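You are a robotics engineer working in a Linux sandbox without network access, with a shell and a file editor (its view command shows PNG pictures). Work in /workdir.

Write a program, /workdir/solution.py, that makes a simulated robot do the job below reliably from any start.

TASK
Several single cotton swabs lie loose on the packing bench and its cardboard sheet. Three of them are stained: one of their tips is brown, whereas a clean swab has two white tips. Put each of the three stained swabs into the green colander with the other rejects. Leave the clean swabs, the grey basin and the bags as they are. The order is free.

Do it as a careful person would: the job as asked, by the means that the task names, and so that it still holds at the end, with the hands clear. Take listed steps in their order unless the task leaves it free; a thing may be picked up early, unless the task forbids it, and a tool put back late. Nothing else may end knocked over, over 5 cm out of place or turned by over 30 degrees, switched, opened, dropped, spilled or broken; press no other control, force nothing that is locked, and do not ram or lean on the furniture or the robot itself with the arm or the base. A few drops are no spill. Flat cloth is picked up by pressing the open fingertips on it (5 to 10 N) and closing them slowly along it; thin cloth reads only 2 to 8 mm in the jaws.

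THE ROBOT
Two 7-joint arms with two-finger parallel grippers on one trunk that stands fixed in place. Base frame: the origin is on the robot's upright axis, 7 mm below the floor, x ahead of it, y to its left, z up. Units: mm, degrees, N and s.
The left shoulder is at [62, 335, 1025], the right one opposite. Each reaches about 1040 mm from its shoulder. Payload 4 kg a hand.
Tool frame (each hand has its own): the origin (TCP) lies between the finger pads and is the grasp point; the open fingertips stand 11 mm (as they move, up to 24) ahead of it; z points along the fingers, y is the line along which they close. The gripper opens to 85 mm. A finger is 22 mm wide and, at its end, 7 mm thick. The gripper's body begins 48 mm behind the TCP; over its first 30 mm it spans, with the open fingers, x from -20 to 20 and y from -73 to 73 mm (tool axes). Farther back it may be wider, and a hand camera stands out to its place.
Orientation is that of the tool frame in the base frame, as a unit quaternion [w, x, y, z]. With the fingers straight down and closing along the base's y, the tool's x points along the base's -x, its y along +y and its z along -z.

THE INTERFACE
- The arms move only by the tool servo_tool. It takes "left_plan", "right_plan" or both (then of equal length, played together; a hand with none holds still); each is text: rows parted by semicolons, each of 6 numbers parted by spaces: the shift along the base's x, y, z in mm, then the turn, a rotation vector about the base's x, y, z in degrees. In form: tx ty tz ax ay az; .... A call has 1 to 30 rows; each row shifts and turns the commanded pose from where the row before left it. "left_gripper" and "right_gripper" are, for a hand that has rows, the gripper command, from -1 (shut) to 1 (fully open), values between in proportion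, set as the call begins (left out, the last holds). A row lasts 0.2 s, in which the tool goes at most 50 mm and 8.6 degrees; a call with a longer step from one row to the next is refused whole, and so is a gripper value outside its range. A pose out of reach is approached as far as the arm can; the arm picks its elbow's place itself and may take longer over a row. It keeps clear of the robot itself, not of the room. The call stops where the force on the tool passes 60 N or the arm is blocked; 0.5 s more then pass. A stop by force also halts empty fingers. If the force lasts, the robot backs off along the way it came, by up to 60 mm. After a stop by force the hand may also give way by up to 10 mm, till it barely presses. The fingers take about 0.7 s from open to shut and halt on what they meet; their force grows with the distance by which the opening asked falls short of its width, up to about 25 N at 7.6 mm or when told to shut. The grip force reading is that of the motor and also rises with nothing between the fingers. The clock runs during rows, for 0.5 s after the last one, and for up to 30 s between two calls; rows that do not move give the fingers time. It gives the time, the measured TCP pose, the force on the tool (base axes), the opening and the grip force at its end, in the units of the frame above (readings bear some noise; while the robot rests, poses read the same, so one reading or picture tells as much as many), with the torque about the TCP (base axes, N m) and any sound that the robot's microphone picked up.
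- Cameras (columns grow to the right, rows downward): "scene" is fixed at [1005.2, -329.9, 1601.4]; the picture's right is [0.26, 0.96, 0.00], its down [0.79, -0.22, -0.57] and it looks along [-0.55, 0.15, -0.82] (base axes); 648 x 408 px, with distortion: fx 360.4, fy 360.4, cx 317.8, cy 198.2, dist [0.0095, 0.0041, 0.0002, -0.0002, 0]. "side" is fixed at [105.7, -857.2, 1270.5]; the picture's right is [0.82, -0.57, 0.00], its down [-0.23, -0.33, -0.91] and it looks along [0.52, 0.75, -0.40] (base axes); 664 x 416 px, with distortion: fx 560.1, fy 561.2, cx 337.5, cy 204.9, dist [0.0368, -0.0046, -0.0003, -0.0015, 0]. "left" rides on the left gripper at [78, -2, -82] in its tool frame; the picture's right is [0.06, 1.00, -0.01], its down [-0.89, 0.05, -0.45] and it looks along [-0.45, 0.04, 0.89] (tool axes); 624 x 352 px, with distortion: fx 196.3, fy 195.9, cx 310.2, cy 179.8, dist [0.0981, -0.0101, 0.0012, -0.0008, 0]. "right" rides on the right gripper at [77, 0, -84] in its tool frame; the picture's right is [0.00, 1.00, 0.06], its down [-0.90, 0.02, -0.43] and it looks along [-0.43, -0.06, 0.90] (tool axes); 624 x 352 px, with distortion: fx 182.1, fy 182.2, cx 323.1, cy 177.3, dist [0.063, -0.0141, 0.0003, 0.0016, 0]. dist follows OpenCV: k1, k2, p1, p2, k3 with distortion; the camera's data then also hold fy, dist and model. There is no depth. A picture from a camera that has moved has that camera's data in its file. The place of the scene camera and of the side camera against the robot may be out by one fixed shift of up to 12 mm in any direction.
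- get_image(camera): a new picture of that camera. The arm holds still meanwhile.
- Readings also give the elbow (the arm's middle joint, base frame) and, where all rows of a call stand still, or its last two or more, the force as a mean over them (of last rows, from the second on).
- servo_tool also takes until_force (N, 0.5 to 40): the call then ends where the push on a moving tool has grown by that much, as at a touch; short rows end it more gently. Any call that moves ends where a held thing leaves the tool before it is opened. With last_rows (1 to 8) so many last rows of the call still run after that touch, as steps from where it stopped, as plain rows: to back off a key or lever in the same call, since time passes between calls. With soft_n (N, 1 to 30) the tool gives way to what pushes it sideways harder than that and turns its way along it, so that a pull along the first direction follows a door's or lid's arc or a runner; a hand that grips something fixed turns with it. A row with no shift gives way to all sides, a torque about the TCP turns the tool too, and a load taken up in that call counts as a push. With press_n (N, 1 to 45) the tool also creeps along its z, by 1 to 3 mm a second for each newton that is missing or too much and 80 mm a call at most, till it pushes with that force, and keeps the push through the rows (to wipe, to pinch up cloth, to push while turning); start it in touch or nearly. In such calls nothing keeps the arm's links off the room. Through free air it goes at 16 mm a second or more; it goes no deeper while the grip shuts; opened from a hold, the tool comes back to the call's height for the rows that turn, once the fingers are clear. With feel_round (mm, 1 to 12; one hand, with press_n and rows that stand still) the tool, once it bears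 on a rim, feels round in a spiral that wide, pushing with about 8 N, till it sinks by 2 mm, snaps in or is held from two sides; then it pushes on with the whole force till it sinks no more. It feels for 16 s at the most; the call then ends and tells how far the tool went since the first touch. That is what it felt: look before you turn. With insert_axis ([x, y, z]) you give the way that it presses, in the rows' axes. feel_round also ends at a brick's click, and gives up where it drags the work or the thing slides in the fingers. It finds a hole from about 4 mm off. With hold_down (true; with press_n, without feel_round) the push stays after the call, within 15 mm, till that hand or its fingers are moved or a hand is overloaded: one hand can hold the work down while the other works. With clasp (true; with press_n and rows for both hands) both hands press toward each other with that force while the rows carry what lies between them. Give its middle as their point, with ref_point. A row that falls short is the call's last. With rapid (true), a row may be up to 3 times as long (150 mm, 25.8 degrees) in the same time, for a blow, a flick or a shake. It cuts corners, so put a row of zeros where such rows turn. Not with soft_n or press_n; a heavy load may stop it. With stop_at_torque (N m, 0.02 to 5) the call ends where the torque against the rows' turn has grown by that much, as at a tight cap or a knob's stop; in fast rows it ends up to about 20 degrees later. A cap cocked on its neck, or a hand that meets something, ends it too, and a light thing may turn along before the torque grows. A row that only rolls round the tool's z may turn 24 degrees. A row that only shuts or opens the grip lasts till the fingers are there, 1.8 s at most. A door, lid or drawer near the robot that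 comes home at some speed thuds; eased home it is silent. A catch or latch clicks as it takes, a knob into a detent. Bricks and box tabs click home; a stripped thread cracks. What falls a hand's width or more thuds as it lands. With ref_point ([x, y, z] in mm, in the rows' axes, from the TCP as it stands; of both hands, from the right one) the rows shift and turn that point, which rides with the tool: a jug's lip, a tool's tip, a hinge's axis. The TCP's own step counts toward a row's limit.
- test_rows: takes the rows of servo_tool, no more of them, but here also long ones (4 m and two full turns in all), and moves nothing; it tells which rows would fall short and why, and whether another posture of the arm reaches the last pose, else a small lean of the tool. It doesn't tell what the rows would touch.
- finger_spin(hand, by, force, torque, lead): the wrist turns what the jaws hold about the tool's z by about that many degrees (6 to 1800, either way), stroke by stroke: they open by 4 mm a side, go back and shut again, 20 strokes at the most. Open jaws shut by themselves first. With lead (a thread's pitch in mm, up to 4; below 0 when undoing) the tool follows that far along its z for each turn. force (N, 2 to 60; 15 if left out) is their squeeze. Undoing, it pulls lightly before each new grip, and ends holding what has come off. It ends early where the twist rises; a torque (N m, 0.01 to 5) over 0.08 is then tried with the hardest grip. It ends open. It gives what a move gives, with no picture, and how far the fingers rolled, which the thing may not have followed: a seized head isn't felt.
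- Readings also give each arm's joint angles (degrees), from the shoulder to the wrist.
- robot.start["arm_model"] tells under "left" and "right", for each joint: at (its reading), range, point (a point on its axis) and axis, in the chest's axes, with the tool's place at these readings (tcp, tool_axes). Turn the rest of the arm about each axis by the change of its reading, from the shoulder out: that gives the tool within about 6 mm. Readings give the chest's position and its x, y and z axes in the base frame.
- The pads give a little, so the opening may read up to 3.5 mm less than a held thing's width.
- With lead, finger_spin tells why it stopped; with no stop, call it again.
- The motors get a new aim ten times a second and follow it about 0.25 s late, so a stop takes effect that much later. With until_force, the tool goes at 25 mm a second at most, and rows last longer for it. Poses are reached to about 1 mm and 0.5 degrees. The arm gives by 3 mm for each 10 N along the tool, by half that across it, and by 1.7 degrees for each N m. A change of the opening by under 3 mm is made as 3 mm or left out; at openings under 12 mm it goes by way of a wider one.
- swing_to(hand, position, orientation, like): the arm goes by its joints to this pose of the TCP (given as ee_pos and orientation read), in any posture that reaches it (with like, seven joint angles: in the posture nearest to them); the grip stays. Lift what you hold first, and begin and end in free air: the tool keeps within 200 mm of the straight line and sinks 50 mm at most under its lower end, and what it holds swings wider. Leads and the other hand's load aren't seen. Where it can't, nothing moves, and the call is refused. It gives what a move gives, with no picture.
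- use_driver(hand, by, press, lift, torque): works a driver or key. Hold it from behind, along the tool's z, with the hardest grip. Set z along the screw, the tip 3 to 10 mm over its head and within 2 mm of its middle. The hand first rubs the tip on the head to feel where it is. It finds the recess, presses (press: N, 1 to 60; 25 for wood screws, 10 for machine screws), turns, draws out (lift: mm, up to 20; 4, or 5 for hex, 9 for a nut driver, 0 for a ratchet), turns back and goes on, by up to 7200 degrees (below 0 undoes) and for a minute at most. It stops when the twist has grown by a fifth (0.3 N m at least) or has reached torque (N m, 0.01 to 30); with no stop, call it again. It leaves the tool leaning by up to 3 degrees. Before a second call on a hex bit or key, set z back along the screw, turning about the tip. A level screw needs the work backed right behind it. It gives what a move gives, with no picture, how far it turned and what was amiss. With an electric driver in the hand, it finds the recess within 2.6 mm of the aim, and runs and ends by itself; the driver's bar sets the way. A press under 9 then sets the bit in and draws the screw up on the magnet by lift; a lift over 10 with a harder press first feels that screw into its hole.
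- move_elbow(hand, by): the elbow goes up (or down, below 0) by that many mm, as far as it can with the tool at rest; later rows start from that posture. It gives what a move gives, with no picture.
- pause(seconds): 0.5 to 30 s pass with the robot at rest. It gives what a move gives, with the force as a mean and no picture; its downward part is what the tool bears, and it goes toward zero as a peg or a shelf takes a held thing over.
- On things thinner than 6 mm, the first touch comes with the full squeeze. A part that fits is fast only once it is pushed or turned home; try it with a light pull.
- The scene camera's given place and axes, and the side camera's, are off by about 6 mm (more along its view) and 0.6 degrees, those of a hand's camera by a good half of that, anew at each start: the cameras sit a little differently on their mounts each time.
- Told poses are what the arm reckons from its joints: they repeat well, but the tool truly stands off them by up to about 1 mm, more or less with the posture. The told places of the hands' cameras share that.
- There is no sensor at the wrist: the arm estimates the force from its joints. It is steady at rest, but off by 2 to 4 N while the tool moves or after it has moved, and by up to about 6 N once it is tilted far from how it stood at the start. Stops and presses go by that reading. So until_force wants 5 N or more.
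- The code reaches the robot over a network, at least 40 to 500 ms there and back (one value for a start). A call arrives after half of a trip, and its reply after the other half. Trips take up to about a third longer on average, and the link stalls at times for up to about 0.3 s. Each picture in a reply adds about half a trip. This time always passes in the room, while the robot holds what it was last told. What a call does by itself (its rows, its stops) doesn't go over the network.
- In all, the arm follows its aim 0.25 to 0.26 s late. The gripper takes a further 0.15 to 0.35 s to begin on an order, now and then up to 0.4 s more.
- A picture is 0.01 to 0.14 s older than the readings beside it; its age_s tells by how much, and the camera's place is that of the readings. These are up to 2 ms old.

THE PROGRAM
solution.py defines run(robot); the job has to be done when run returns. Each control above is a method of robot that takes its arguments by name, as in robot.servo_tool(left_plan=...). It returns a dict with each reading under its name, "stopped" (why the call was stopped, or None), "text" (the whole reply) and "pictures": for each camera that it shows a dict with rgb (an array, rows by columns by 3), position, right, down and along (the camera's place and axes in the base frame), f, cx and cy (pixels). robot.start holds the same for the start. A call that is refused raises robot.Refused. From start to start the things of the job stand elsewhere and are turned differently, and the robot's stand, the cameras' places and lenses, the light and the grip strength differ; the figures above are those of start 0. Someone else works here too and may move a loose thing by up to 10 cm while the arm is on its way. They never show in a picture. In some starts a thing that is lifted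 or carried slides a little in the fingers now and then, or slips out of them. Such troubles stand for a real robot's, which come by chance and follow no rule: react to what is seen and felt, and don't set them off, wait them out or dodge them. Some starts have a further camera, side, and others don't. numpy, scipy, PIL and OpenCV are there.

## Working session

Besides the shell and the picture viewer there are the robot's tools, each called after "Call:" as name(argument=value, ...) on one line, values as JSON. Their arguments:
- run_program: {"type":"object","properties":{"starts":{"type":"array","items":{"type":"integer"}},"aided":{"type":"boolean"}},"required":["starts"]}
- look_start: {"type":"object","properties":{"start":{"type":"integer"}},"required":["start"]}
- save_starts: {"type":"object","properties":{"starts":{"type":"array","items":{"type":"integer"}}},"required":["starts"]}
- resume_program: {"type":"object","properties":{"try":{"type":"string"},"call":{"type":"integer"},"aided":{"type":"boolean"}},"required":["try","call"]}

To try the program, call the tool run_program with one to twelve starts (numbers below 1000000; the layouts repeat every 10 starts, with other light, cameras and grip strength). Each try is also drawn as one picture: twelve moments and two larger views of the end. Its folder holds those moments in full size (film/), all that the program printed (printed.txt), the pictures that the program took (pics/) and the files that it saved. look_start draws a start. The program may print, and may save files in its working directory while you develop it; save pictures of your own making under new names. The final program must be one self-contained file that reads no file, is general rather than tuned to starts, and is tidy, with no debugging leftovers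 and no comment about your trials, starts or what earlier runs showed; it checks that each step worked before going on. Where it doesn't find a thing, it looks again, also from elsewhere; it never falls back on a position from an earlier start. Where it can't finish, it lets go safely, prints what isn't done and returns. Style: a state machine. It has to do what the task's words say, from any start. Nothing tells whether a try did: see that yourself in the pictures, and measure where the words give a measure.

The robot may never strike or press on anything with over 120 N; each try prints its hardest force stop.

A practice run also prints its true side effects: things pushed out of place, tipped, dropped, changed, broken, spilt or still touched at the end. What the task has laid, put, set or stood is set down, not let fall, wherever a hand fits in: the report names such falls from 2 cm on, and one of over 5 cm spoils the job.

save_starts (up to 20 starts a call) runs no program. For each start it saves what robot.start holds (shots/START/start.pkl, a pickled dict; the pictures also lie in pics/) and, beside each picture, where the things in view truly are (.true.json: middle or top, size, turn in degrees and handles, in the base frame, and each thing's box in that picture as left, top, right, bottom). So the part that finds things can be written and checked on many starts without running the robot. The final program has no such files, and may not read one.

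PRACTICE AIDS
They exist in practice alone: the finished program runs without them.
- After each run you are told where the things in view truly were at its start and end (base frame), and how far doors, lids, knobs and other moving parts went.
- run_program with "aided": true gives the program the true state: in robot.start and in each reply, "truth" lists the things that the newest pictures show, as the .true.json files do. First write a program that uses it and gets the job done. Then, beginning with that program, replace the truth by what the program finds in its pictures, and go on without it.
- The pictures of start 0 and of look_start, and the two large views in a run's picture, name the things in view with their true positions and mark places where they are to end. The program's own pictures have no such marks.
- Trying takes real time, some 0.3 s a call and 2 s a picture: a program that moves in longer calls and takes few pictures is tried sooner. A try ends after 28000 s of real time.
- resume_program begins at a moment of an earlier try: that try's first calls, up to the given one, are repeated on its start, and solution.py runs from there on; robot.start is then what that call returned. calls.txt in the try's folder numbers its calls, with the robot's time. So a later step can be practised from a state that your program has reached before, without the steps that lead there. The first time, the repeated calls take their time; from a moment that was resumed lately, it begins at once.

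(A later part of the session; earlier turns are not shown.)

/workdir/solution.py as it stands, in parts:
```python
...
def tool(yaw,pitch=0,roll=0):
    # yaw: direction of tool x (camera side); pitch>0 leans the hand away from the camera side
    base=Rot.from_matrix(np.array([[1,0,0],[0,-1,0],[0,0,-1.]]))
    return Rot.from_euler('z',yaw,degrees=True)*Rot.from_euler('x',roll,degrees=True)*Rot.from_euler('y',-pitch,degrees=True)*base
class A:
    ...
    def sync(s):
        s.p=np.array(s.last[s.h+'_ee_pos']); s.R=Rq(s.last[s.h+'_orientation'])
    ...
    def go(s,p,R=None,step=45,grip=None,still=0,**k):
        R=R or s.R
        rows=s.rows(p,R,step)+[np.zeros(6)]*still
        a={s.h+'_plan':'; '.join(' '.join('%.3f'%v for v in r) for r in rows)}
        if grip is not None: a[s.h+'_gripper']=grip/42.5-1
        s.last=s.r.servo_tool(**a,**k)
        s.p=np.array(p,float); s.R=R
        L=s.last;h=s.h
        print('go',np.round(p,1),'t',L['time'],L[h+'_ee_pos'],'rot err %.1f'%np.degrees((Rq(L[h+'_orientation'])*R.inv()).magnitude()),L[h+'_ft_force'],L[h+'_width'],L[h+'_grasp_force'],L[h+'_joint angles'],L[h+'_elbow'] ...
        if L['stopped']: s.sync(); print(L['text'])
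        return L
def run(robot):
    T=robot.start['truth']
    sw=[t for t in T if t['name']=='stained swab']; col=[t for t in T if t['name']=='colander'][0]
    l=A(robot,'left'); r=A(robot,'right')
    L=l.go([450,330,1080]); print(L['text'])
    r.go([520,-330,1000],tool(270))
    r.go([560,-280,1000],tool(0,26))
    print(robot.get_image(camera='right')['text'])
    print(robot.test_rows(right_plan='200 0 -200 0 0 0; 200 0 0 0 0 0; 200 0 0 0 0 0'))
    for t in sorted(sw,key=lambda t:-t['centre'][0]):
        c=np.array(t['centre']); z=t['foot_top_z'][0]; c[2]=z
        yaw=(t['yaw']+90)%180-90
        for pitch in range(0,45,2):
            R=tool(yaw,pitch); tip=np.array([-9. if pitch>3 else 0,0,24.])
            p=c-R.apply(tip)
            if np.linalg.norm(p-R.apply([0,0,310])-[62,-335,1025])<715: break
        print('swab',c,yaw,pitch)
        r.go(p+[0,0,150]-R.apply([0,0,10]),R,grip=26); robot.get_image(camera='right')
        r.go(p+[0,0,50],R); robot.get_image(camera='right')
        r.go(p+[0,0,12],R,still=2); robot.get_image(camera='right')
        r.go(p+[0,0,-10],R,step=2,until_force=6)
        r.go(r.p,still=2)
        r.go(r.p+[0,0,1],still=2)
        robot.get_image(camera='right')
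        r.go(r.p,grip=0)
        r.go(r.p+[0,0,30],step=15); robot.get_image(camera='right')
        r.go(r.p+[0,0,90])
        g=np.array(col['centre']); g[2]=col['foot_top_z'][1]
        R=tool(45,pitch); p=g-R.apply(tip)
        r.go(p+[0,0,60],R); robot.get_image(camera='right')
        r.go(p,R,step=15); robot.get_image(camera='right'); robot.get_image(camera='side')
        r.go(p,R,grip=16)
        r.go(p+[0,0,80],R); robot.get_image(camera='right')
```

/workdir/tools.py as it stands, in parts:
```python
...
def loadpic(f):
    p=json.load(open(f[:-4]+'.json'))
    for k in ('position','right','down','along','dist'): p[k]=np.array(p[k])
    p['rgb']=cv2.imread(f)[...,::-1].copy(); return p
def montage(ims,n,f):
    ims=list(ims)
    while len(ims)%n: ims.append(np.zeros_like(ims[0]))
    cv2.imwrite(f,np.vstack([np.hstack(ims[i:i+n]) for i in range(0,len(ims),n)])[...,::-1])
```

```bash
cd /workdir && ls -la --time-style=full-iso shots/0/start.pkl shots/19/start.pkl shots/20/start.pkl shots/39/start.pkl m.png tools.py solution.py runs/003_start3 && ls runs/003_start3/pics | grep png | tr '\n' ' ' && grep -v -E '^(left_|chest|right_|time)' runs/003_start3/printed.txt | cut -c1-330
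```

```text
-rw-r--r-- 1 agent agent 2301974 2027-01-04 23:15:08.375624108 +0000 m.png
-rw-r--r-- 1 agent agent 2945154 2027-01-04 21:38:58.792831107 +0000 shots/0/start.pkl
-rw-r--r-- 1 agent agent 2945156 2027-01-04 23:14:25.374024306 +0000 shots/19/start.pkl
-rw-r--r-- 1 agent agent 2945153 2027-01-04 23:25:57.494972353 +0000 shots/20/start.pkl
-rw-r--r-- 1 agent agent 2945157 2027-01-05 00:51:30.347603161 +0000 shots/39/start.pkl
-rw-r--r-- 1 agent agent    3218 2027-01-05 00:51:30.407835436 +0000 solution.py
-rw-r--r-- 1 agent agent    2412 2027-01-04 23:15:08.079991051 +0000 tools.py

runs/003_start3:
total 1552
drwxr-xr-x 4 agent agent    4096 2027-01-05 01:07:07.027869669 +0000 .
drwxr-xr-x 3 agent agent    4096 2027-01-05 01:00:15.891854642 +0000 ..
-rw-r--r-- 1 agent agent    1448 1970-01-01 00:00:00.000000000 +0000 calls.txt
drwxr-xr-x 2 agent agent    4096 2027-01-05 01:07:07.019869669 +0000 film
-rw-r--r-- 1 agent agent 1544863 1970-01-01 00:00:00.000000000 +0000 film.png
drwxr-xr-x 2 agent agent    4096 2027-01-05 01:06:55.521951526 +0000 pics
-rw-r--r-- 1 agent agent   13664 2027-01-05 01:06:54.347893346 +0000 printed.txt
-rw-r--r-- 1 agent agent    3218 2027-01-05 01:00:15.896091326 +0000 solution.py
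000_left.png 000_right.png 000_scene.png 000_side.png 005_right.png 009_right.png 011_right.png 013_right.png 018_right.png 022_right.png 026_right.png 028_right.png 029_side.png 032_right.png 035_right.png 038_right.png 040_right.png 045_right.png 048_right.png 052_right.png 054_right.png 056_side.png 059_right.png 062_right.png 064_right.png 066_right.png 071_right.png 075_right.png 079_right.png 081_right.png 082_side.png 086_right.png go [ 450  330 1080] t 2.8 [450.3, 329.8, 1080.2] rot err 0.2 [-0.9, 0.1, 0.9] 85.0 0.0 [-18.5, 12.4, -23.3, 87.3, 5.0, 81.4, 175.0] [140.9, 362.9, 1436.0] None []
left joints allow a turn about the tool's z of: [0.0, -360.0]
go [ 520 -330 1000] t 6.0 [519.7, -329.7, 999.8] rot err 0.2 [-0.2, 0.9, 1.4] 85.0 0.0 [27.5, 25.9, 42.0, 87.6, -17.8, 73.2, -73.2] [229.8, -249.8, 1400.9] None []
go [ 560 -280 1000] t 9.2 [559.8, -279.9, 1000.5] rot err 0.3 [0.4, 1.9, -0.4] 85.0 0.0 [24.8, 13.2, 20.9, 107.2, -3.6, 34.8, -2.8] [151.0, -294.0, 1434.2] None []
taken
{'stopped': None, 'text': 'right hand would fall short: row 2, 3 (row 2: joint 4 at its end (1 is at the shoulder); short by 31.0 mm and 0.0 degrees; no clear posture reaches the last pose from here)', 'right hand would fall short': 'row 2, 3 (row 2: joint 4 at its end (1 is at the shoulder); short by 31.0 mm and 0.0 degrees; no
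swab [ 912. -358.  721.] -10.0 26
go [ 905.3 -356.8  905.5] t 12.6 [905.3, -356.5, 905.1] rot err 0.3 [-0.2, 1.3, -0.3] 25.7 0.0 [1.7, 71.8, 20.7, 13.2, -16.6, 70.3, -7.2] [460.1, -324.0, 1154.0] None []
go [ 909.6 -357.6  796.5] t 14.2 [910.7, -357.1, 798.8] rot err 0.4 [0.5, 1.8, 0.7] 25.7 0.1 [3.2, 75.3, 19.4, 25.3, -16.6, 54.8, -5.5] [467.0, -312.9, 1129.0] None []
go [ 909.6 -357.6  758.5] t 15.8 [909.4, -357.3, 758.8] rot err 0.4 [0.3, -0.4, 1.6] 25.7 0.1 [3.3, 77.9, 19.0, 26.7, -16.7, 51.1, -5.4] [472.0, -311.9, 1111.2] None []
go [ 909.6 -357.6  736.5] t 18.7 [909.6, -357.0, 747.1] rot err 0.4 [-0.4, 1.6, 2.4] 25.7 0.0 [3.2, 79.0, 18.9, 26.2, -16.6, 50.5, -5.6] [473.2, -313.0, 1103.0] stopped in row 10 (right hand): the force on the tool changed by as much as was asked; the commanded pose now lies on the row's line, as far along as the tool got []
right joints allow a turn about the tool's z of: [180.0, -190.0]
stopped in row 10 (right hand): the force on the tool changed by as much as was asked; the commanded pose now lies on the row's line, as far along as the tool got
go [ 909.6 -357.   747.1] t 20.0 [909.8, -357.2, 747.1] rot err 0.0 [0.1, 1.5, 1.7] 25.7 0.0 [3.2, 79.0, 18.9, 26.2, -16.6, 50.5, -5.6] [473.2, -313.0, 1103.0] None []
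go [ 909.6 -357.   748.1] t 21.3 [909.9, -357.2, 748.1] rot err 0.0 [0.0, 1.4, 1.4] 25.7 0.1 [3.2, 78.9, 18.9, 26.2, -16.6, 50.6, -5.6] [472.9, -312.8, 1103.9] None []
go [ 909.6 -357.   748.1] t 23.1 [909.9, -357.2, 748.0] rot err 0.0 [0.2, 1.2, 1.4] 2.0 15.7 [3.2, 78.9, 18.9, 26.2, -16.6, 50.6, -5.6] [473.0, -313.3, 1102.9] None []
go [ 909.6 -357.   778.1] t 24.2 [909.4, -357.6, 778.9] rot err 0.0 [0.3, -0.2, -0.9] 2.0 15.8 [3.1, 76.5, 18.9, 26.0, -16.3, 53.1, -5.6] [469.0, -313.1, 1121.0] None []
go [ 909.6 -357.   868.1] t 25.9 [908.9, -357.6, 868.6] rot err 0.4 [0.0, -0.2, 0.6] 2.0 16.3 [2.3, 72.4, 19.3, 18.9, -15.2, 63.9, -7.0] [461.0, -318.9, 1150.0] None []
go [412.3  17.3 864.5] t 29.9 [412.0, 17.3, 863.9] rot err 0.4 [2.2, -0.2, -0.3] 2.0 15.6 [45.6, 25.9, 1.8, 120.5, -8.5, 7.5, 8.6] [192.3, -202.9, 1403.1] None []
go [412.3  17.3 804.5] t 31.7 [412.2, 16.9, 803.4] rot err 0.4 [1.4, 1.3, 1.6] 2.0 16.0 [43.3, 34.5, -1.4, 123.2, -8.4, -3.9, 8.9] [237.2, -171.1, 1372.1] None []
go [412.3  17.3 804.5] t 33.6 [412.3, 17.0, 803.9] rot err 0.4 [1.4, 1.4, 1.5] 16.0 0.0 [43.3, 34.4, -1.3, 123.1, -8.4, -3.8, 8.9] [237.2, -171.1, 1372.1] None []
go [412.3  17.3 884.5] t 34.9 [412.7, 16.5, 883.9] rot err 0.4 [0.6, 1.5, -2.1] 16.0 0.1 [46.7, 23.3, 3.2, 119.3, -7.9, 11.4, 8.0] [178.1, -213.0, 1410.9] None []
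swab [ 804. -249.  721.] 20.0 8
go [ 807.9 -247.6  905.9] t 38.8 [807.9, -249.0, 905.3] rot err 0.5 [-2.0, 0.2, -0.7] 26.1 0.2 [6.0, 71.7, 10.2, 7.9, -11.6, 92.5, 14.8] [458.1, -293.0, 1155.8] None []
go [ 809.2 -247.1  796. ] t 40.6 [809.1, -247.9, 794.3] rot err 0.5 [-0.4, 1.5, 0.9] 26.1 0.1 [7.4, 72.2, 9.4, 27.4, -11.1, 72.9, 17.1] [458.1, -284.0, 1152.0] None []
go [ 809.2 -247.1  758. ] t 42.3 [809.9, -247.4, 757.2] rot err 0.5 [0.0, -0.7, -0.2] 26.1 0.2 [7.5, 74.3, 9.1, 29.4, -11.2, 68.6, 17.4] [463.1, -283.0, 1137.1] None []
go [ 809.2 -247.1  736. ] t 45.1 [809.5, -247.8, 746.1] rot err 0.5 [0.0, 0.1, 1.5] 26.1 0.0 [7.4, 75.2, 9.0, 29.5, -11.2, 67.9, 17.5] [464.1, -283.1, 1130.8] stopped in row 9 (right hand): the force on the tool changed by as much as was asked; the commanded pose now lies on the row's line, as far along as the tool got []
right joints allow a turn about the tool's z of: [200.0, -170.0]
stopped in row 9 (right hand): the force on the tool changed by as much as was asked; the commanded pose now lies on the row's line, as far along as the tool got
go [ 809.5 -247.8  746.1] t 46.5 [809.8, -247.7, 746.1] rot err 0.0 [0.5, 0.0, 0.5] 26.1 0.1 [7.5, 75.2, 9.0, 29.6, -11.1, 67.7, 17.4] [464.0, -282.8, 1132.0] None []
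go [ 809.5 -247.8  747.1] t 47.8 [809.7, -247.5, 747.2] rot err 0.1 [0.7, 0.3, -0.1] 26.1 0.0 [7.5, 75.1, 9.0, 29.6, -11.1, 67.8, 17.4] [464.0, -282.8, 1132.0] None []
go [ 809.5 -247.8  747.1] t 49.8 [810.2, -247.1, 749.0] rot err 0.2 [0.1, 0.9, 2.7] 0.0 18.1 [7.5, 75.0, 9.0, 29.5, -11.1, 67.9, 17.4] [463.8, -283.1, 1133.0] None []
go [ 809.5 -247.8  777.1] t 50.9 [809.6, -248.1, 776.4] rot err 0.0 [1.5, 0.1, -1.8] 0.0 17.8 [7.3, 73.2, 9.0, 28.4, -10.9, 70.8, 17.2] [461.0, -284.0, 1145.0] None []
go [ 809.5 -247.8  867.1] t 52.4 [809.8, -247.9, 866.6] rot err 0.1 [1.2, 0.5, 0.4] 0.0 17.8 [6.7, 70.4, 9.0, 18.2, -10.4, 83.6, 15.7] [454.8, -289.0, 1164.9] None []
go [417.9  22.9 864. ] t 55.5 [417.2, 22.5, 863.7] rot err 0.4 [-1.2, -0.6, 0.5] 0.0 17.4 [47.2, 32.1, 3.9, 100.2, -3.3, 39.5, 3.3] [216.1, -169.0, 1381.0] None []
go [417.9  22.9 804. ] t 57.4 [418.3, 23.0, 803.9] rot err 0.3 [-0.1, 0.3, 0.2] 0.0 17.5 [46.2, 38.3, 2.9, 102.9, -3.9, 30.6, 4.0] [244.1, -145.1, 1355.0] None []
go [417.9  22.9 804. ] t 59.5 [418.3, 22.9, 804.0] rot err 0.3 [-0.1, 0.2, 0.1] 16.0 0.1 [46.3, 38.2, 2.9, 102.9, -3.9, 30.6, 4.0] [244.1, -145.1, 1355.0] None []
go [417.9  22.9 884. ] t 60.7 [418.5, 22.8, 883.9] rot err 0.4 [-0.8, 0.4, -1.0] 16.0 0.1 [46.6, 30.4, 3.4, 98.5, -2.8, 42.8, 3.0] [210.1, -179.0, 1388.0] None []
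swab [ 623. -308.  721.] 50.0 0
go [ 623. -308.  905.] t 64.3 [623.1, -307.5, 905.4] rot err 0.2 [0.5, 0.5, 1.3] 26.1 0.0 [4.0, 40.9, 3.4, 73.0, -2.3, 66.0, 49.5] [336.0, -316.0, 1342.1] None []
go [ 623. -308.  795.] t 66.7 [624.1, -308.3, 794.7] rot err 0.2 [-0.5, -1.1, -0.3] 26.1 0.0 [4.3, 49.1, 3.9, 79.5, -3.6, 51.5, 50.6] [377.9, -310.9, 1300.0] None []
go [ 623. -308.  757.] t 68.3 [623.4, -308.6, 756.4] rot err 0.2 [0.3, 0.7, 0.2] 26.1 0.0 [4.1, 52.5, 3.6, 80.6, -3.7, 47.0, 50.7] [394.1, -312.0, 1280.8] None []
go [ 623. -308.  735.] t 71.2 [623.8, -308.8, 744.7] rot err 0.2 [-0.3, 1.0, 0.7] 26.1 0.5 [3.9, 53.7, 3.4, 80.6, -3.7, 45.8, 50.7] [398.8, -311.8, 1274.1] stopped in row 9 (right hand): the force on the tool changed by as much as was asked; the commanded pose now lies on the row's line, as far along as the tool got []
right joints allow a turn about the tool's z of: [270.0, -170.0]
stopped in row 9 (right hand): the force on the tool changed by as much as was asked; the commanded pose now lies on the row's line, as far along as the tool got
go [ 623.8 -308.8  744.7] t 72.5 [624.0, -308.7, 744.7] rot err 0.0 [-0.2, 1.2, -0.2] 26.1 0.4 [4.0, 53.7, 3.4, 80.7, -3.7, 45.8, 50.7] [398.8, -311.8, 1274.1] None []
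go [ 623.8 -308.8  745.7] t 73.8 [624.1, -308.6, 746.0] rot err 0.0 [0.2, 0.4, -1.2] 26.1 0.1 [4.0, 53.6, 3.4, 80.7, -3.6, 45.9, 50.6] [398.0, -312.0, 1274.1] None []
go [ 623.8 -308.8  745.7] t 75.5 [624.7, -308.4, 747.4] rot err 0.3 [1.0, 0.2, 1.7] 0.0 17.4 [4.0, 53.4, 3.4, 80.6, -3.6, 45.9, 50.6] [398.1, -312.1, 1275.2] None []
go [ 623.8 -308.8  775.7] t 76.6 [623.4, -308.5, 775.6] rot err 0.0 [0.8, -0.4, -0.8] 0.0 18.0 [4.0, 50.7, 3.4, 80.2, -3.3, 49.1, 50.4] [386.1, -313.2, 1290.9] None []
go [ 623.8 -308.8  865.7] t 78.8 [623.0, -307.7, 864.8] rot err 0.3 [1.3, -0.1, 0.9] 0.0 18.0 [3.7, 43.5, 3.1, 76.1, -2.6, 60.5, 49.9] [349.9, -316.0, 1329.8] None []
go [414.  19. 863.] t 82.0 [414.7, 18.2, 862.5] rot err 0.3 [-0.4, -0.6, -0.5] 0.0 17.6 [46.9, 36.0, 4.2, 92.0, -3.4, 52.0, 3.6] [232.8, -153.0, 1365.0] None []
go [414.  19. 803.] t 84.6 [414.1, 19.4, 802.9] rot err 0.3 [1.5, -0.3, -0.7] 0.0 18.1 [46.6, 41.5, 3.6, 94.9, -3.7, 43.5, 3.8] [256.1, -131.0, 1340.1] None []
go [414.  19. 803.] t 86.5 [414.2, 19.3, 802.8] rot err 0.3 [1.5, -0.7, -0.7] 16.0 0.0 [46.6, 41.5, 3.6, 94.9, -3.7, 43.5, 3.8] [256.1, -131.0, 1340.1] None []
go [414.  19. 883.] t 88.3 [413.7, 19.3, 882.0] rot err 0.3 [1.0, -0.3, 0.3] 16.0 0.0 [46.7, 34.4, 3.7, 90.5, -2.7, 54.9, 3.0] [227.1, -159.9, 1371.9] None []
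```

View /workdir/runs/003_start3/film.png

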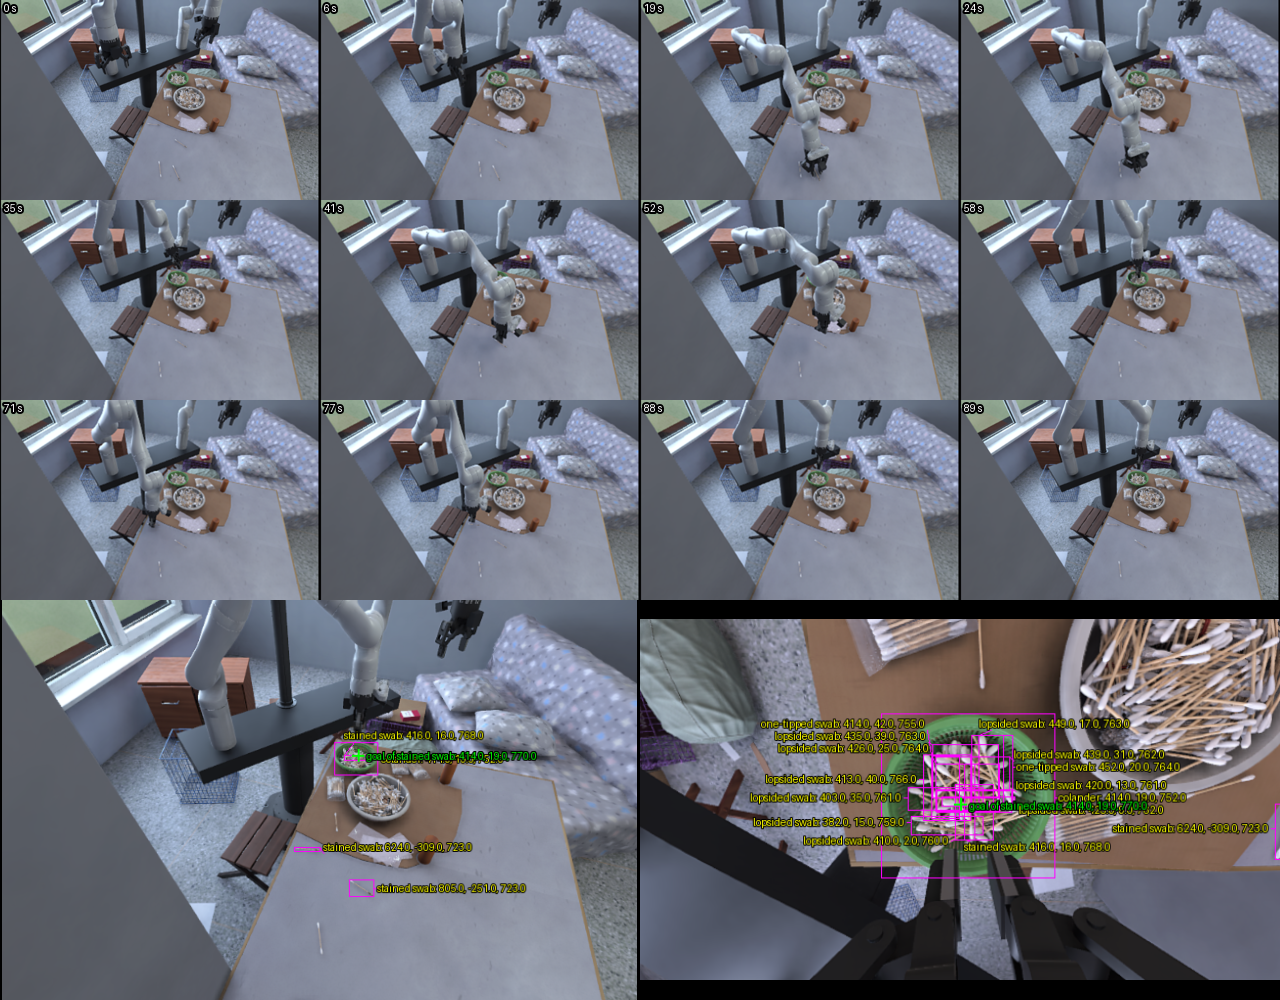

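```bash
cd /workdir && cat runs/003_start3/calls.txt | tr '\n' ';' && python3 -c "
from tools import *
ims=[loadpic(f'runs/003_start3/pics/{n:03d}_right.png')['rgb'] for n in (5,9,11,18,22,26,38,45,48,64,71,75)]
montage(ims,3,'m.png')
"
```

```text
1 2.8 s servo_tool;2 6.0 s servo_tool;3 9.2 s servo_tool;4 9.4 s get_image;5 9.7 s test_rows;6 12.6 s servo_tool;7 12.8 s get_image;8 14.2 s servo_tool;9 14.4 s get_image;10 15.8 s servo_tool;11 15.9 s get_image;12 18.7 s servo_tool;13 20.0 s servo_tool;14 21.3 s servo_tool;15 21.5 s get_image;16 23.1 s servo_tool;17 24.2 s servo_tool;18 24.4 s get_image;19 25.9 s servo_tool;20 29.9 s servo_tool;21 30.1 s get_image;22 31.7 s servo_tool;23 31.9 s get_image;24 32.2 s get_image;25 33.6 s servo_tool;26 34.9 s servo_tool;27 35.1 s get_image;28 38.8 s servo_tool;29 39.0 s get_image;30 40.6 s servo_tool;31 40.8 s get_image;32 42.3 s servo_tool;33 42.5 s get_image;34 45.1 s servo_tool;35 46.5 s servo_tool;36 47.8 s servo_tool;37 48.0 s get_image;38 49.8 s servo_tool;39 50.9 s servo_tool;40 51.0 s get_image;41 52.4 s servo_tool;42 55.5 s servo_tool;43 55.8 s get_image;44 57.4 s servo_tool;45 57.6 s get_image;46 57.9 s get_image;47 59.5 s servo_tool;48 60.7 s servo_tool;49 60.9 s get_image;50 64.3 s servo_tool;51 64.5 s get_image;52 66.7 s servo_tool;53 66.8 s get_image;54 68.3 s servo_tool;55 68.5 s get_image;56 71.2 s servo_tool;57 72.5 s servo_tool;58 73.8 s servo_tool;59 73.9 s get_image;60 75.5 s servo_tool;61 76.6 s servo_tool;62 76.8 s get_image;63 78.8 s servo_tool;64 82.0 s servo_tool;65 82.2 s get_image;66 84.6 s servo_tool;67 84.8 s get_image;68 85.1 s get_image;69 86.5 s servo_tool;70 88.3 s servo_tool;71 88.5 s get_image;
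```

View /workdir/m.png

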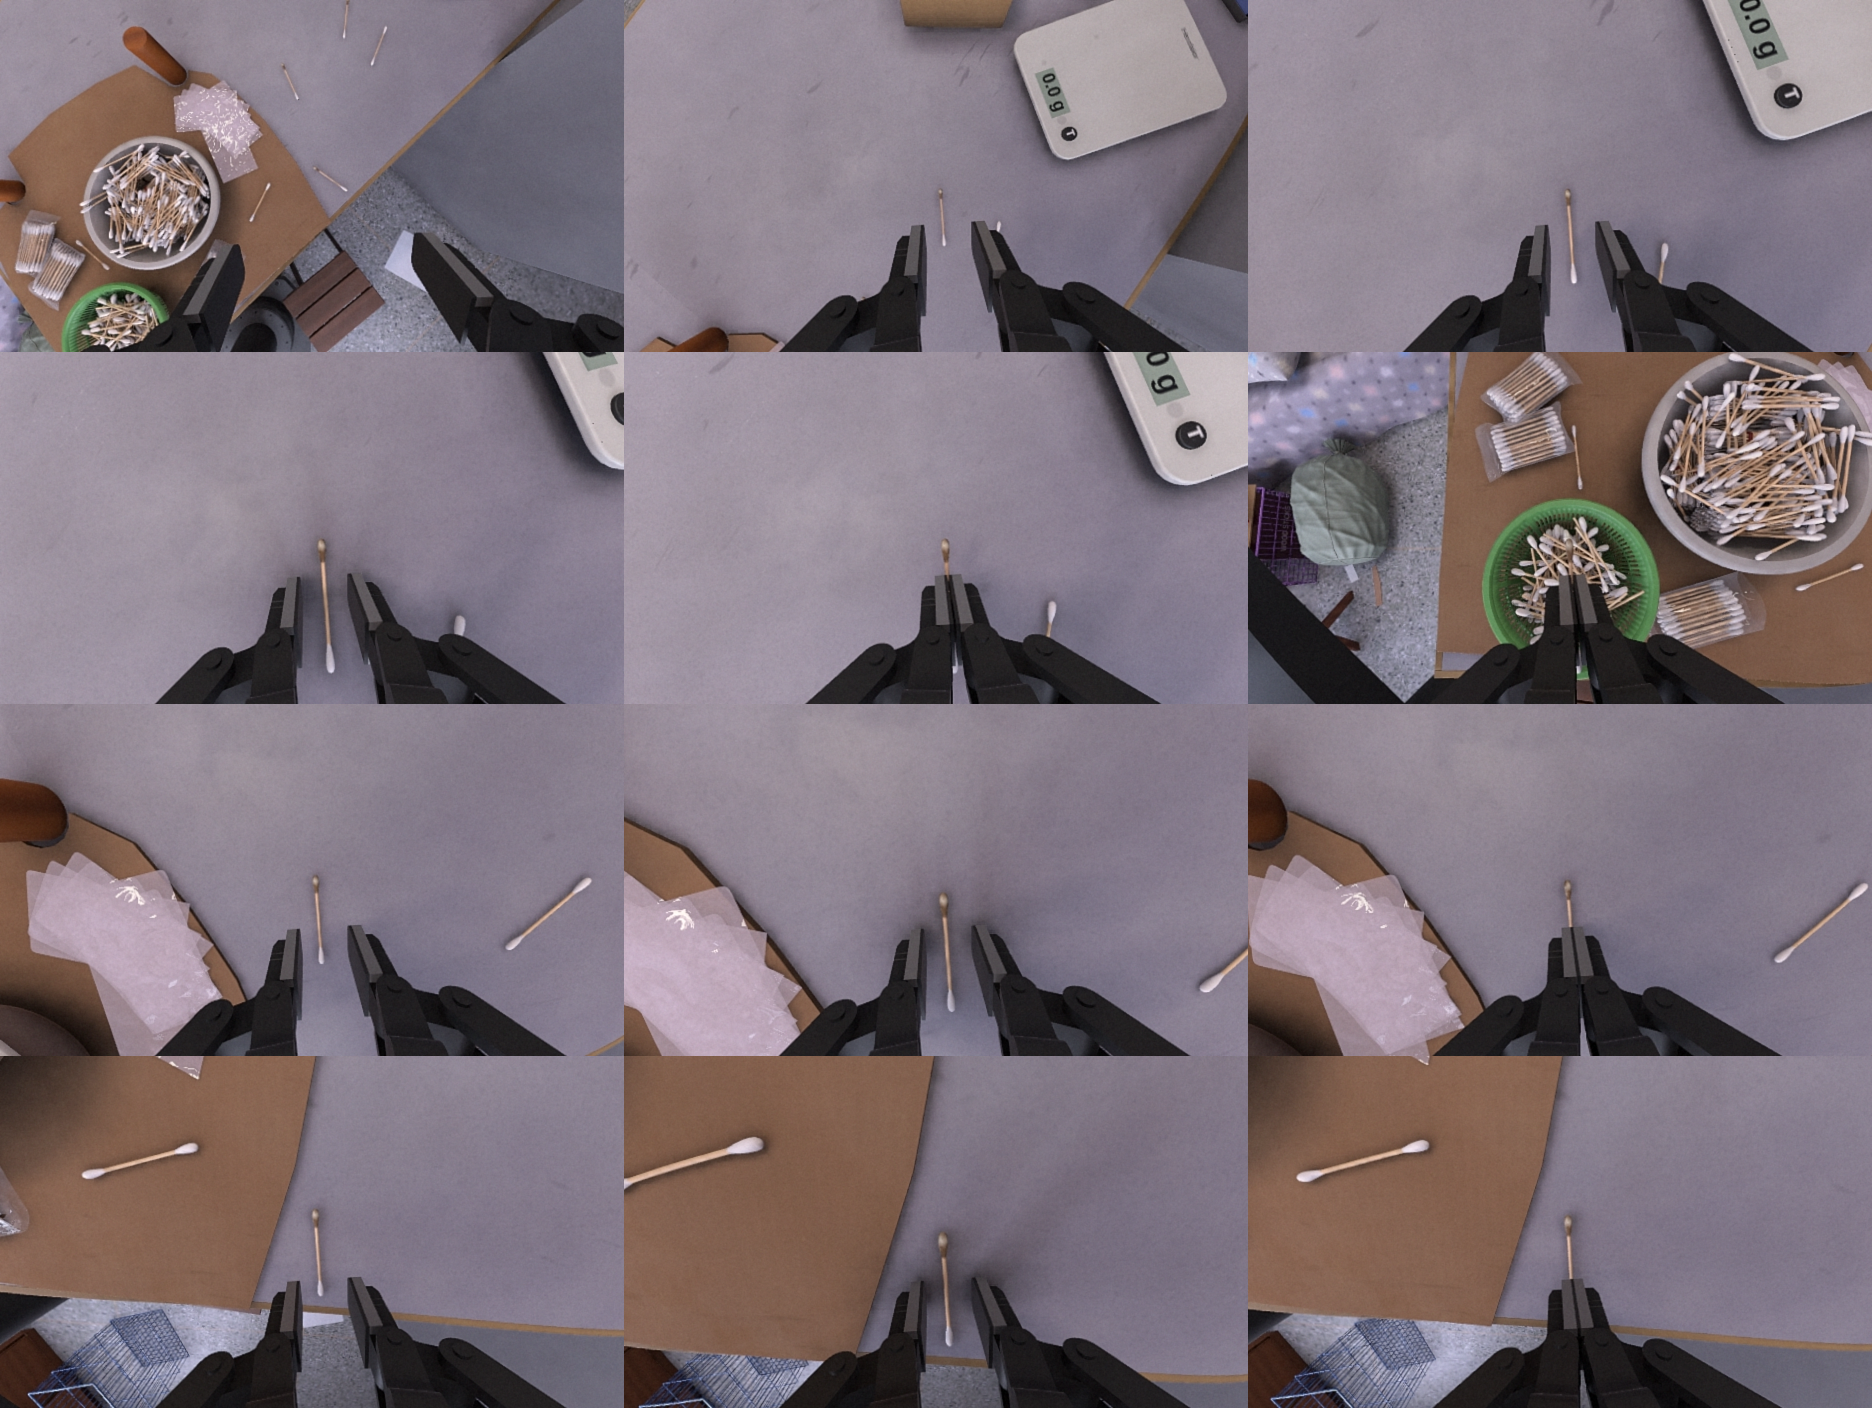

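```bash
cd /workdir && python3 - <<'E'
src=open('solution.py').read()
head=src[:src.index('def run(robot)')].replace("if L['stopped']: s.sync(); print(L['text'])","if L['stopped']: s.p=np.array(L[h+'_ee_pos'])").replace(",L[h+'_elbow'],L['stopped'],list(L['pictures']))",",(L['stopped'] or '')[:70])")
body='''
def run(robot):
    T=robot.start['truth']
    sw=[t for t in T if t['name']=='stained swab']; col=[t for t in T if t['name']=='colander'][0]
    l=A(robot,'left'); r=A(robot,'right')
    l.go([400,400,1080],tool(200))
    r.go([480,-330,1030],tool(270))
    for x,y,z,yaw in [(400,-170,1000,25),(370,-20,930,45),(570,50,930,35),(720,-170,900,15),(730,-380,900,-5),(540,-290,900,5)]:
        r.go([x,y,z],tool(yaw,26)); robot.get_image(camera='right')
    t=min(sw,key=lambda t:np.hypot(t['centre'][0]-790,t['centre'][1]+100))
    zb=t['foot_top_z'][0]
    if col['centre'][1]<50:
        V=[(0,0,0,'still'),(0,0,0,'low'),(0,0,0,'press'),(12,0,0,'still'),(12,0,0,'low'),(12,0,0,'press'),(25,0,0,'still'),(25,0,0,'low'),(25,0,0,'press'),(0,8,0,'low'),(0,15,0,'low')]
    else:
        V=[(25,6,0,'low'),(25,12,0,'low'),(25,18,0,'low'),(25,25,0,'low'),(40,0,0,'low'),(40,10,0,'low'),(30,0,-25,'low'),(30,0,45,'low'),(28,0,-60,'low')]
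    for pitch,roll,d,mode in V:
        c=np.array(t['centre']); c[2]=zb
        yaw=(t['yaw']+90)%180-90+d
        R=tool(yaw,pitch,roll); tip=np.array([-9. if pitch>3 else 0,0,24.])
        p=c-R.apply(tip)
        low=min(R.apply([a,b,24])[2] for a in(-11,11) for b in (-17,17)); p[2]=zb-low
        print('VAR',c,t['yaw'],pitch,roll,d,mode,'expect',p[2])
        r.go(p+[0,0,40],R,grip=20)
        r.go(p+[0,0,8],R)
        r.go(p+[0,0,-6],R,step=2,until_force=6)
        q=r.p-[0,0,9*abs(np.sin(np.radians(roll)))]
        if mode=='still': r.go(q,grip=0)
        if mode=='low': r.go(q-[0,0,1.3],grip=0,still=3)
        if mode=='press':
            L=r.go(r.p,press_n=5,still=3); r.p=np.array(L['right_ee_pos'])
            L=r.go(r.p,grip=0,still=3)
        z=r.p[2]
        r.go(r.p+[0,0,15],step=8); T=robot.get_image(camera='right')['truth']
        print('HELD',[(t['centre'],t['yaw'],t['foot_top_z']) for t in T if t['name']=='stained swab' and np.linalg.norm(t['centre']-c)<50])
        r.go([r.p[0],r.p[1],z+4],step=8)
        r.go(r.p,grip=20)
        r.go(r.p+[0,0,40]); T=robot.get_image(camera='right')['truth']
        t=min([t for t in T if t['name']=='stained swab']+[dict(t,far=60)],key=lambda t:np.linalg.norm(t['centre']-c)+t.get('far',0))
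'''
open('solution.py','w').write(head+body); open('exp_head.py','w').write(head)
E
```

```text
(no output)
```

Call:
run_program(starts=[1,9], aided=true)

```text
start 1: the program ran to its end; ended at 150 s after 127 calls; force stops 0; side effects: none; picture: runs/004_start1/film.png
truly, at the start (base frame, mm): stained swab middle [805.0, -423.0, 715.0], turned -163.0 degrees; colander middle [370.0, 21.0, 744.0], turned -49.0 degrees; stained swab middle [756.0, -242.0, 715.0], turned 21.0 degrees; stained swab middle [562.0, -301.0, 715.0], turned 77.0 degrees; cotton swab middle [573.0, 14.0, 770.0], turned -164.0 degrees; cotton swab middle [596.0, -17.0, 775.0], turned -52.0 degrees; cotton swab middle [601.0, -15.0, 775.0], turned -51.0 degrees; cotton swab middle [515.0, 18.0, 769.0], turned -156.0 degrees; cotton swab middle [523.0, -45.0, 774.0], turned -14.0 degrees; cotton swab middle [518.0, -41.0, 773.0], turned -3.0 degrees; one-tipped swab middle [525.0, -37.0, 770.0], turned -22.0 degrees; cotton swab middle [581.0, 6.0, 769.0], turned -174.0 degrees; cotton swab middle [531.0, -14.0, 768.0], turned -11.0 degrees; cotton swab middle [539.0, -22.0, 768.0], turned -14.0 degrees; cotton swab middle [490.0, -12.0, 772.0], turned -81.0 degrees; cotton swab middle [535.0, -8.0, 767.0], turned -16.0 degrees
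truly, at the end (base frame, mm): stained swab middle [805.0, -423.0, 715.0], turned -163.0 degrees; colander middle [370.0, 21.0, 744.0], turned -49.0 degrees; stained swab middle [751.0, -235.0, 715.0], turned 21.0 degrees; stained swab middle [562.0, -301.0, 715.0], turned 77.0 degrees; cotton swab middle [775.0, -336.0, 715.0], turned 60.0 degrees; empty zip bag middle [700.0, -125.0, 718.0]; empty zip bag middle [685.0, -130.0, 719.0]; empty zip bag middle [691.0, -122.0, 720.0]; empty zip bag middle [687.0, -123.0, 721.0]; empty zip bag middle [709.0, -105.0, 718.0]; empty zip bag middle [700.0, -107.0, 720.0]; empty zip bag middle [705.0, -98.0, 719.0]; empty zip bag middle [709.0, -92.0, 717.0]; empty zip bag middle [641.0, -128.0, 717.0]; wooden bench dog middle [780.0, -38.0, 736.0], turned -49.0 degrees; cotton swab middle [594.0, -88.0, 758.0], turned 38.0 degrees
truly, parts that move: packing scale tare button slides from 0 (shut) to 2 (open) mm: -0 at the start, -0 to -0 on the way, -0 at the end
73.6, 4.1, 27.5, -11.7, 81.5, 20.4] 
go [ 756.2 -249.1  747.1] t 131.4 [757.7, -247.7, 747.0] rot err 0.3 [-0.6, 1.1, 0.2] 20.0 0.0 [4.0, 75.8, 4.0, 27.8, -11.8, 79.0, 20.7] 
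go [ 756.2 -249.1  733.1] t 133.5 [756.5, -248.6, 737.8] rot err 0.2 [-1.3, 0.1, 0.8] 20.0 0.0 [4.0, 76.6, 4.0, 27.8, -11.7, 78.6, 20.7] stopped in row 7 (right hand): the force on the tool changed by as muc
go [ 756.5 -248.6  735.2] t 135.0 [757.8, -248.2, 738.4] rot err 0.2 [-0.5, 1.1, 3.2] 0.0 21.2 [4.0, 76.6, 3.9, 27.6, -11.8, 78.5, 20.7] 
go [ 756.5 -248.6  750.2] t 136.0 [756.6, -248.1, 749.6] rot err 0.3 [-0.7, 1.2, -1.3] 0.0 21.2 [4.0, 75.8, 3.9, 27.3, -11.7, 79.8, 20.5] 
HELD [([754.0, -244.0, 715.0], 21.0, [713.0, 718.0])]
go [ 756.5 -248.6  739.2] t 137.3 [756.6, -248.5, 738.5] rot err 0.2 [-0.9, 0.9, -0.2] 0.0 20.6 [4.0, 76.5, 3.9, 27.7, -11.7, 78.7, 20.7] 
go [ 756.5 -248.6  739.2] t 138.8 [756.6, -248.4, 738.6] rot err 0.2 [-0.9, 0.9, -0.4] 20.0 0.1 [4.0, 76.5, 3.9, 27.7, -11.7, 78.7, 20.7] 
go [ 756.5 -248.6  779.2] t 139.6 [755.7, -248.9, 777.4] rot err 0.3 [-0.7, -1.0, -2.3] 20.0 0.0 [4.0, 73.9, 3.8, 26.7, -11.4, 82.4, 20.1] 
VAR [ 751. -235.  713.] 21.0 0 15 0 low expect 740.5821435976804
go [ 753.2 -240.8  780.6] t 140.8 [753.2, -241.0, 779.4] rot err 0.2 [-1.1, 0.0, -0.7] 20.0 0.0 [1.1, 77.2, 0.7, 20.1, -14.8, 88.1, 21.4] 
go [ 753.2 -240.8  748.6] t 141.8 [754.1, -240.8, 749.9] rot err 0.2 [-1.0, 1.2, -1.8] 20.0 0.2 [1.1, 79.2, 0.6, 20.9, -14.8, 85.4, 22.1] 
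go [ 753.2 -240.8  734.6] t 143.8 [753.9, -240.8, 738.8] rot err 0.2 [-1.9, 1.0, 1.5] 20.0 0.1 [1.1, 80.1, 0.6, 20.8, -14.7, 84.6, 22.2] stopped in row 7 (right hand): the force on the tool changed by as muc
go [ 753.9 -240.8  735.2] t 145.3 [754.0, -240.3, 737.8] rot err 0.2 [-0.5, 0.8, 2.1] 0.0 16.0 [1.1, 79.9, 0.5, 21.4, -14.7, 84.1, 22.4] 
go [ 753.9 -240.8  750.2] t 146.3 [753.1, -240.4, 749.5] rot err 0.2 [0.0, 0.9, -1.9] 0.0 21.0 [1.1, 79.2, 0.5, 21.0, -14.7, 85.4, 22.0] stopped in row 2 (right hand): the held thing left the tool; the comma
HELD [([751.0, -235.0, 715.0], 21.0, [712.0, 719.0])]
go [ 753.1 -240.4  739.2] t 147.6 [753.1, -240.4, 738.7] rot err 0.2 [-0.6, 0.1, -0.7] 0.0 21.6 [1.1, 79.8, 0.5, 21.4, -14.7, 84.3, 22.3] 
go [ 753.1 -240.4  739.2] t 148.8 [753.2, -240.5, 739.2] rot err 0.2 [-0.3, 0.0, -0.7] 20.0 0.0 [1.1, 79.8, 0.5, 21.5, -14.7, 84.2, 22.3] 
go [ 753.1 -240.4  779.2] t 149.7 [752.4, -240.6, 777.9] rot err 0.1 [-0.6, 0.7, -2.2] 20.0 0.1 [1.1, 77.1, 0.4, 20.5, -14.5, 87.8, 21.3]

start 9: the program ran to its end; ended at 141 s after 104 calls; force stops 0; side effects: none; picture: runs/004_start9/film.png
truly, at the start (base frame, mm): stained swab middle [800.0, -187.0, 726.0], turned 169.0 degrees; colander middle [408.0, 83.0, 755.0], turned -41.0 degrees; stained swab middle [836.0, -117.0, 726.0], turned 29.0 degrees; stained swab middle [700.0, -198.0, 726.0], turned 84.0 degrees; cotton swab middle [539.0, 69.0, 783.0], turned -72.0 degrees; cotton swab middle [559.0, 102.0, 780.0], turned -148.0 degrees; one-tipped swab middle [577.0, 49.0, 781.0], turned -14.0 degrees; cotton swab middle [571.0, 44.0, 784.0], turned 6.0 degrees; cotton swab middle [577.0, 41.0, 785.0], turned -5.0 degrees; cotton swab middle [567.0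, 84.0, 776.0], turned -31.0 degrees; cotton swab middle [580.0, 73.0, 779.0], turned -3.0 degrees; cotton swab middle [582.0, 80.0, 778.0], turned -7.0 degrees; cotton swab middle [586.0, 69.0, 779.0], turned -2.0 degrees; cotton swab middle [589.0, 66.0, 780.0], turned -5.0 degrees; cotton swab middle [568.0, 87.0, 773.0], turned -24.0 degrees; cotton swab middle [579.0, 52.0, 779.0], turned -13.0 degrees
truly, at the end (base frame, mm): stained swab middle [800.0, -187.0, 726.0], turned 169.0 degrees; colander middle [408.0, 83.0, 755.0], turned -41.0 degrees; stained swab middle [836.0, -117.0, 726.0], turned 29.0 degrees; stained swab middle [700.0, -198.0, 726.0], turned 84.0 degrees; cotton swab middle [474.0, -51.0, 737.0], turned -23.0 degrees; cotton swab middle [482.0, -36.0, 746.0], turned -23.0 degrees; cotton swab middle [477.0, -44.0, 740.0], turned -23.0 degrees; cotton swab middle [480.0, -38.0, 742.0], turned -23.0 degrees; cotton swab middle [484.0, -30.0, 747.0], turned -23.0 degrees; cotton swab middle [476.0, -46.0, 735.0], turned -23.0 degrees; cotton swab middle [479.0, -40.0, 738.0], turned -23.0 degrees; cotton swab middle [474.0, -50.0, 732.0], turned -22.0 degrees; cotton swab middle [483.0, -33.0, 743.0], turned -23.0 degrees; cotton swab middle [485.0, -26.0, 747.0], turned -23.0 degrees; cotton swab middle [481.0, -35.0, 739.0], turned -22.0 degrees; cotton swab middle [484.0, -28.0, 743.0], turned -23.0 degrees
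low expect 750.2846096908265
go [ 834.8 -121.   790.3] t 114.2 [443.3, -124.5, 896.0] rot err 149.5 [1.1, 0.6, 0.1] 20.0 0.1 [-3.4, 80.5, -111.2, 110.3, 86.4, 117.3, 175.5] 
go [ 834.8 -121.   758.3] t 115.3 [444.1, -124.4, 864.4] rot err 149.6 [0.6, 0.0, 0.9] 20.0 0.2 [-4.8, 79.6, -104.0, 112.4, 87.7, 110.2, 174.7] 
go [ 834.8 -121.   744.3] t 117.6 [444.0, -124.1, 850.8] rot err 149.6 [1.7, 1.0, 1.1] 20.0 0.1 [-6.6, 72.9, -94.7, 113.2, 85.1, 98.5, 175.3] 
go [ 834.8 -121.   743. ] t 119.3 [443.9, -124.0, 849.7] rot err 149.6 [1.3, 0.6, 0.8] 0.0 31.0 [-6.5, 73.0, -94.7, 113.2, 85.2, 98.4, 175.2] 
go [ 834.8 -121.   758. ] t 120.5 [443.7, -124.2, 863.9] rot err 149.6 [0.5, 0.2, -0.9] 0.0 31.3 [-6.1, 75.5, -99.9, 112.4, 85.6, 104.3, 175.4] 
HELD [([836.0, -117.0, 726.0], 29.0, [724.0, 729.0])]
go [ 834.8 -121.   747. ] t 122.4 [443.5, -123.9, 852.6] rot err 149.5 [1.0, 1.3, 1.1] 0.0 31.4 [-6.4, 73.7, -96.0, 113.0, 85.4, 100.0, 175.2] 
go [ 834.8 -121.   747. ] t 123.9 [443.6, -123.8, 852.9] rot err 149.6 [1.1, 1.2, 1.1] 20.0 0.1 [-6.4, 73.7, -96.0, 113.1, 85.4, 100.0, 175.2] 
go [ 834.8 -121.   787. ] t 125.1 [443.5, -123.9, 893.3] rot err 149.6 [1.2, 0.7, -1.3] 20.0 0.1 [-3.7, 80.2, -110.3, 110.5, 86.4, 116.2, 175.4] 
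VAR [ 836. -117.  724.] 29.0 28 0 -60 low expect 750.3549294192591
go [ 833.2 -115.3  790.4] t 129.3 [442.4, -119.0, 895.9] rot err 149.7 [1.8, 1.6, -0.9] 20.0 0.0 [-2.4, 60.9, -75.4, 82.4, 50.5, 96.1, 103.0] 
go [ 833.2 -115.3  758.4] t 130.4 [441.6, -118.1, 863.7] rot err 149.6 [0.9, -0.7, -0.1] 20.0 0.1 [-2.0, 63.2, -73.4, 84.5, 52.3, 92.8, 102.1] 
go [ 833.2 -115.3  744.4] t 132.7 [442.1, -118.5, 849.9] rot err 149.6 [1.1, 0.6, 1.0] 20.0 0.0 [-2.0, 64.2, -72.6, 85.3, 53.2, 91.3, 101.8] 
go [ 833.2 -115.3  743.1] t 134.3 [442.1, -118.4, 849.2] rot err 149.6 [1.1, 0.4, 1.3] 0.0 30.6 [-2.0, 64.2, -72.5, 85.4, 53.3, 91.2, 101.8] 
go [ 833.2 -115.3  758.1] t 135.6 [441.9, -118.1, 864.0] rot err 149.7 [0.6, 1.3, -1.0] 0.0 31.3 [-2.1, 62.9, -73.2, 84.6, 52.1, 92.4, 102.3] 
HELD [([836.0, -117.0, 726.0], 29.0, [724.0, 729.0])]
go [ 833.2 -115.3  747.1] t 137.5 [442.2, -118.7, 852.5] rot err 149.6 [1.9, 0.7, 0.2] 0.0 31.2 [-2.2, 64.4, -73.3, 85.1, 53.5, 91.9, 101.6] 
go [ 833.2 -115.3  747.1] t 138.9 [442.3, -118.8, 852.8] rot err 149.6 [2.0, 0.6, 0.1] 20.0 0.0 [-2.2, 64.3, -73.3, 85.2, 53.4, 91.9, 101.6] 
go [ 833.2 -115.3  787.1] t 140.0 [442.1, -118.7, 893.4] rot err 149.7 [0.7, 0.1, -0.4] 20.0 0.0 [-2.3, 60.8, -74.9, 82.8, 50.4, 95.4, 103.3]
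```

```bash
cd /workdir && ls -ld --time-style=full-iso runs/*/solution.py runs/*/printed.txt
```

```text
-rw-r--r-- 1 agent agent 13664 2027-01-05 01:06:54.347893346 +0000 runs/003_start3/printed.txt
-rw-r--r-- 1 agent agent  3218 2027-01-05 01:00:15.896091326 +0000 runs/003_start3/solution.py
-rw-r--r-- 1 agent agent 15743 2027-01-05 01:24:04.078519069 +0000 runs/004_start1/printed.txt
-rw-r--r-- 1 agent agent  3730 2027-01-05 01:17:11.930063055 +0000 runs/004_start1/solution.py
-rw-r--r-- 1 agent agent 12586 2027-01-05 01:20:48.930379591 +0000 runs/004_start9/printed.txt
-rw-r--r-- 1 agent agent  3730 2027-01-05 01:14:47.644727605 +0000 runs/004_start9/solution.py
```

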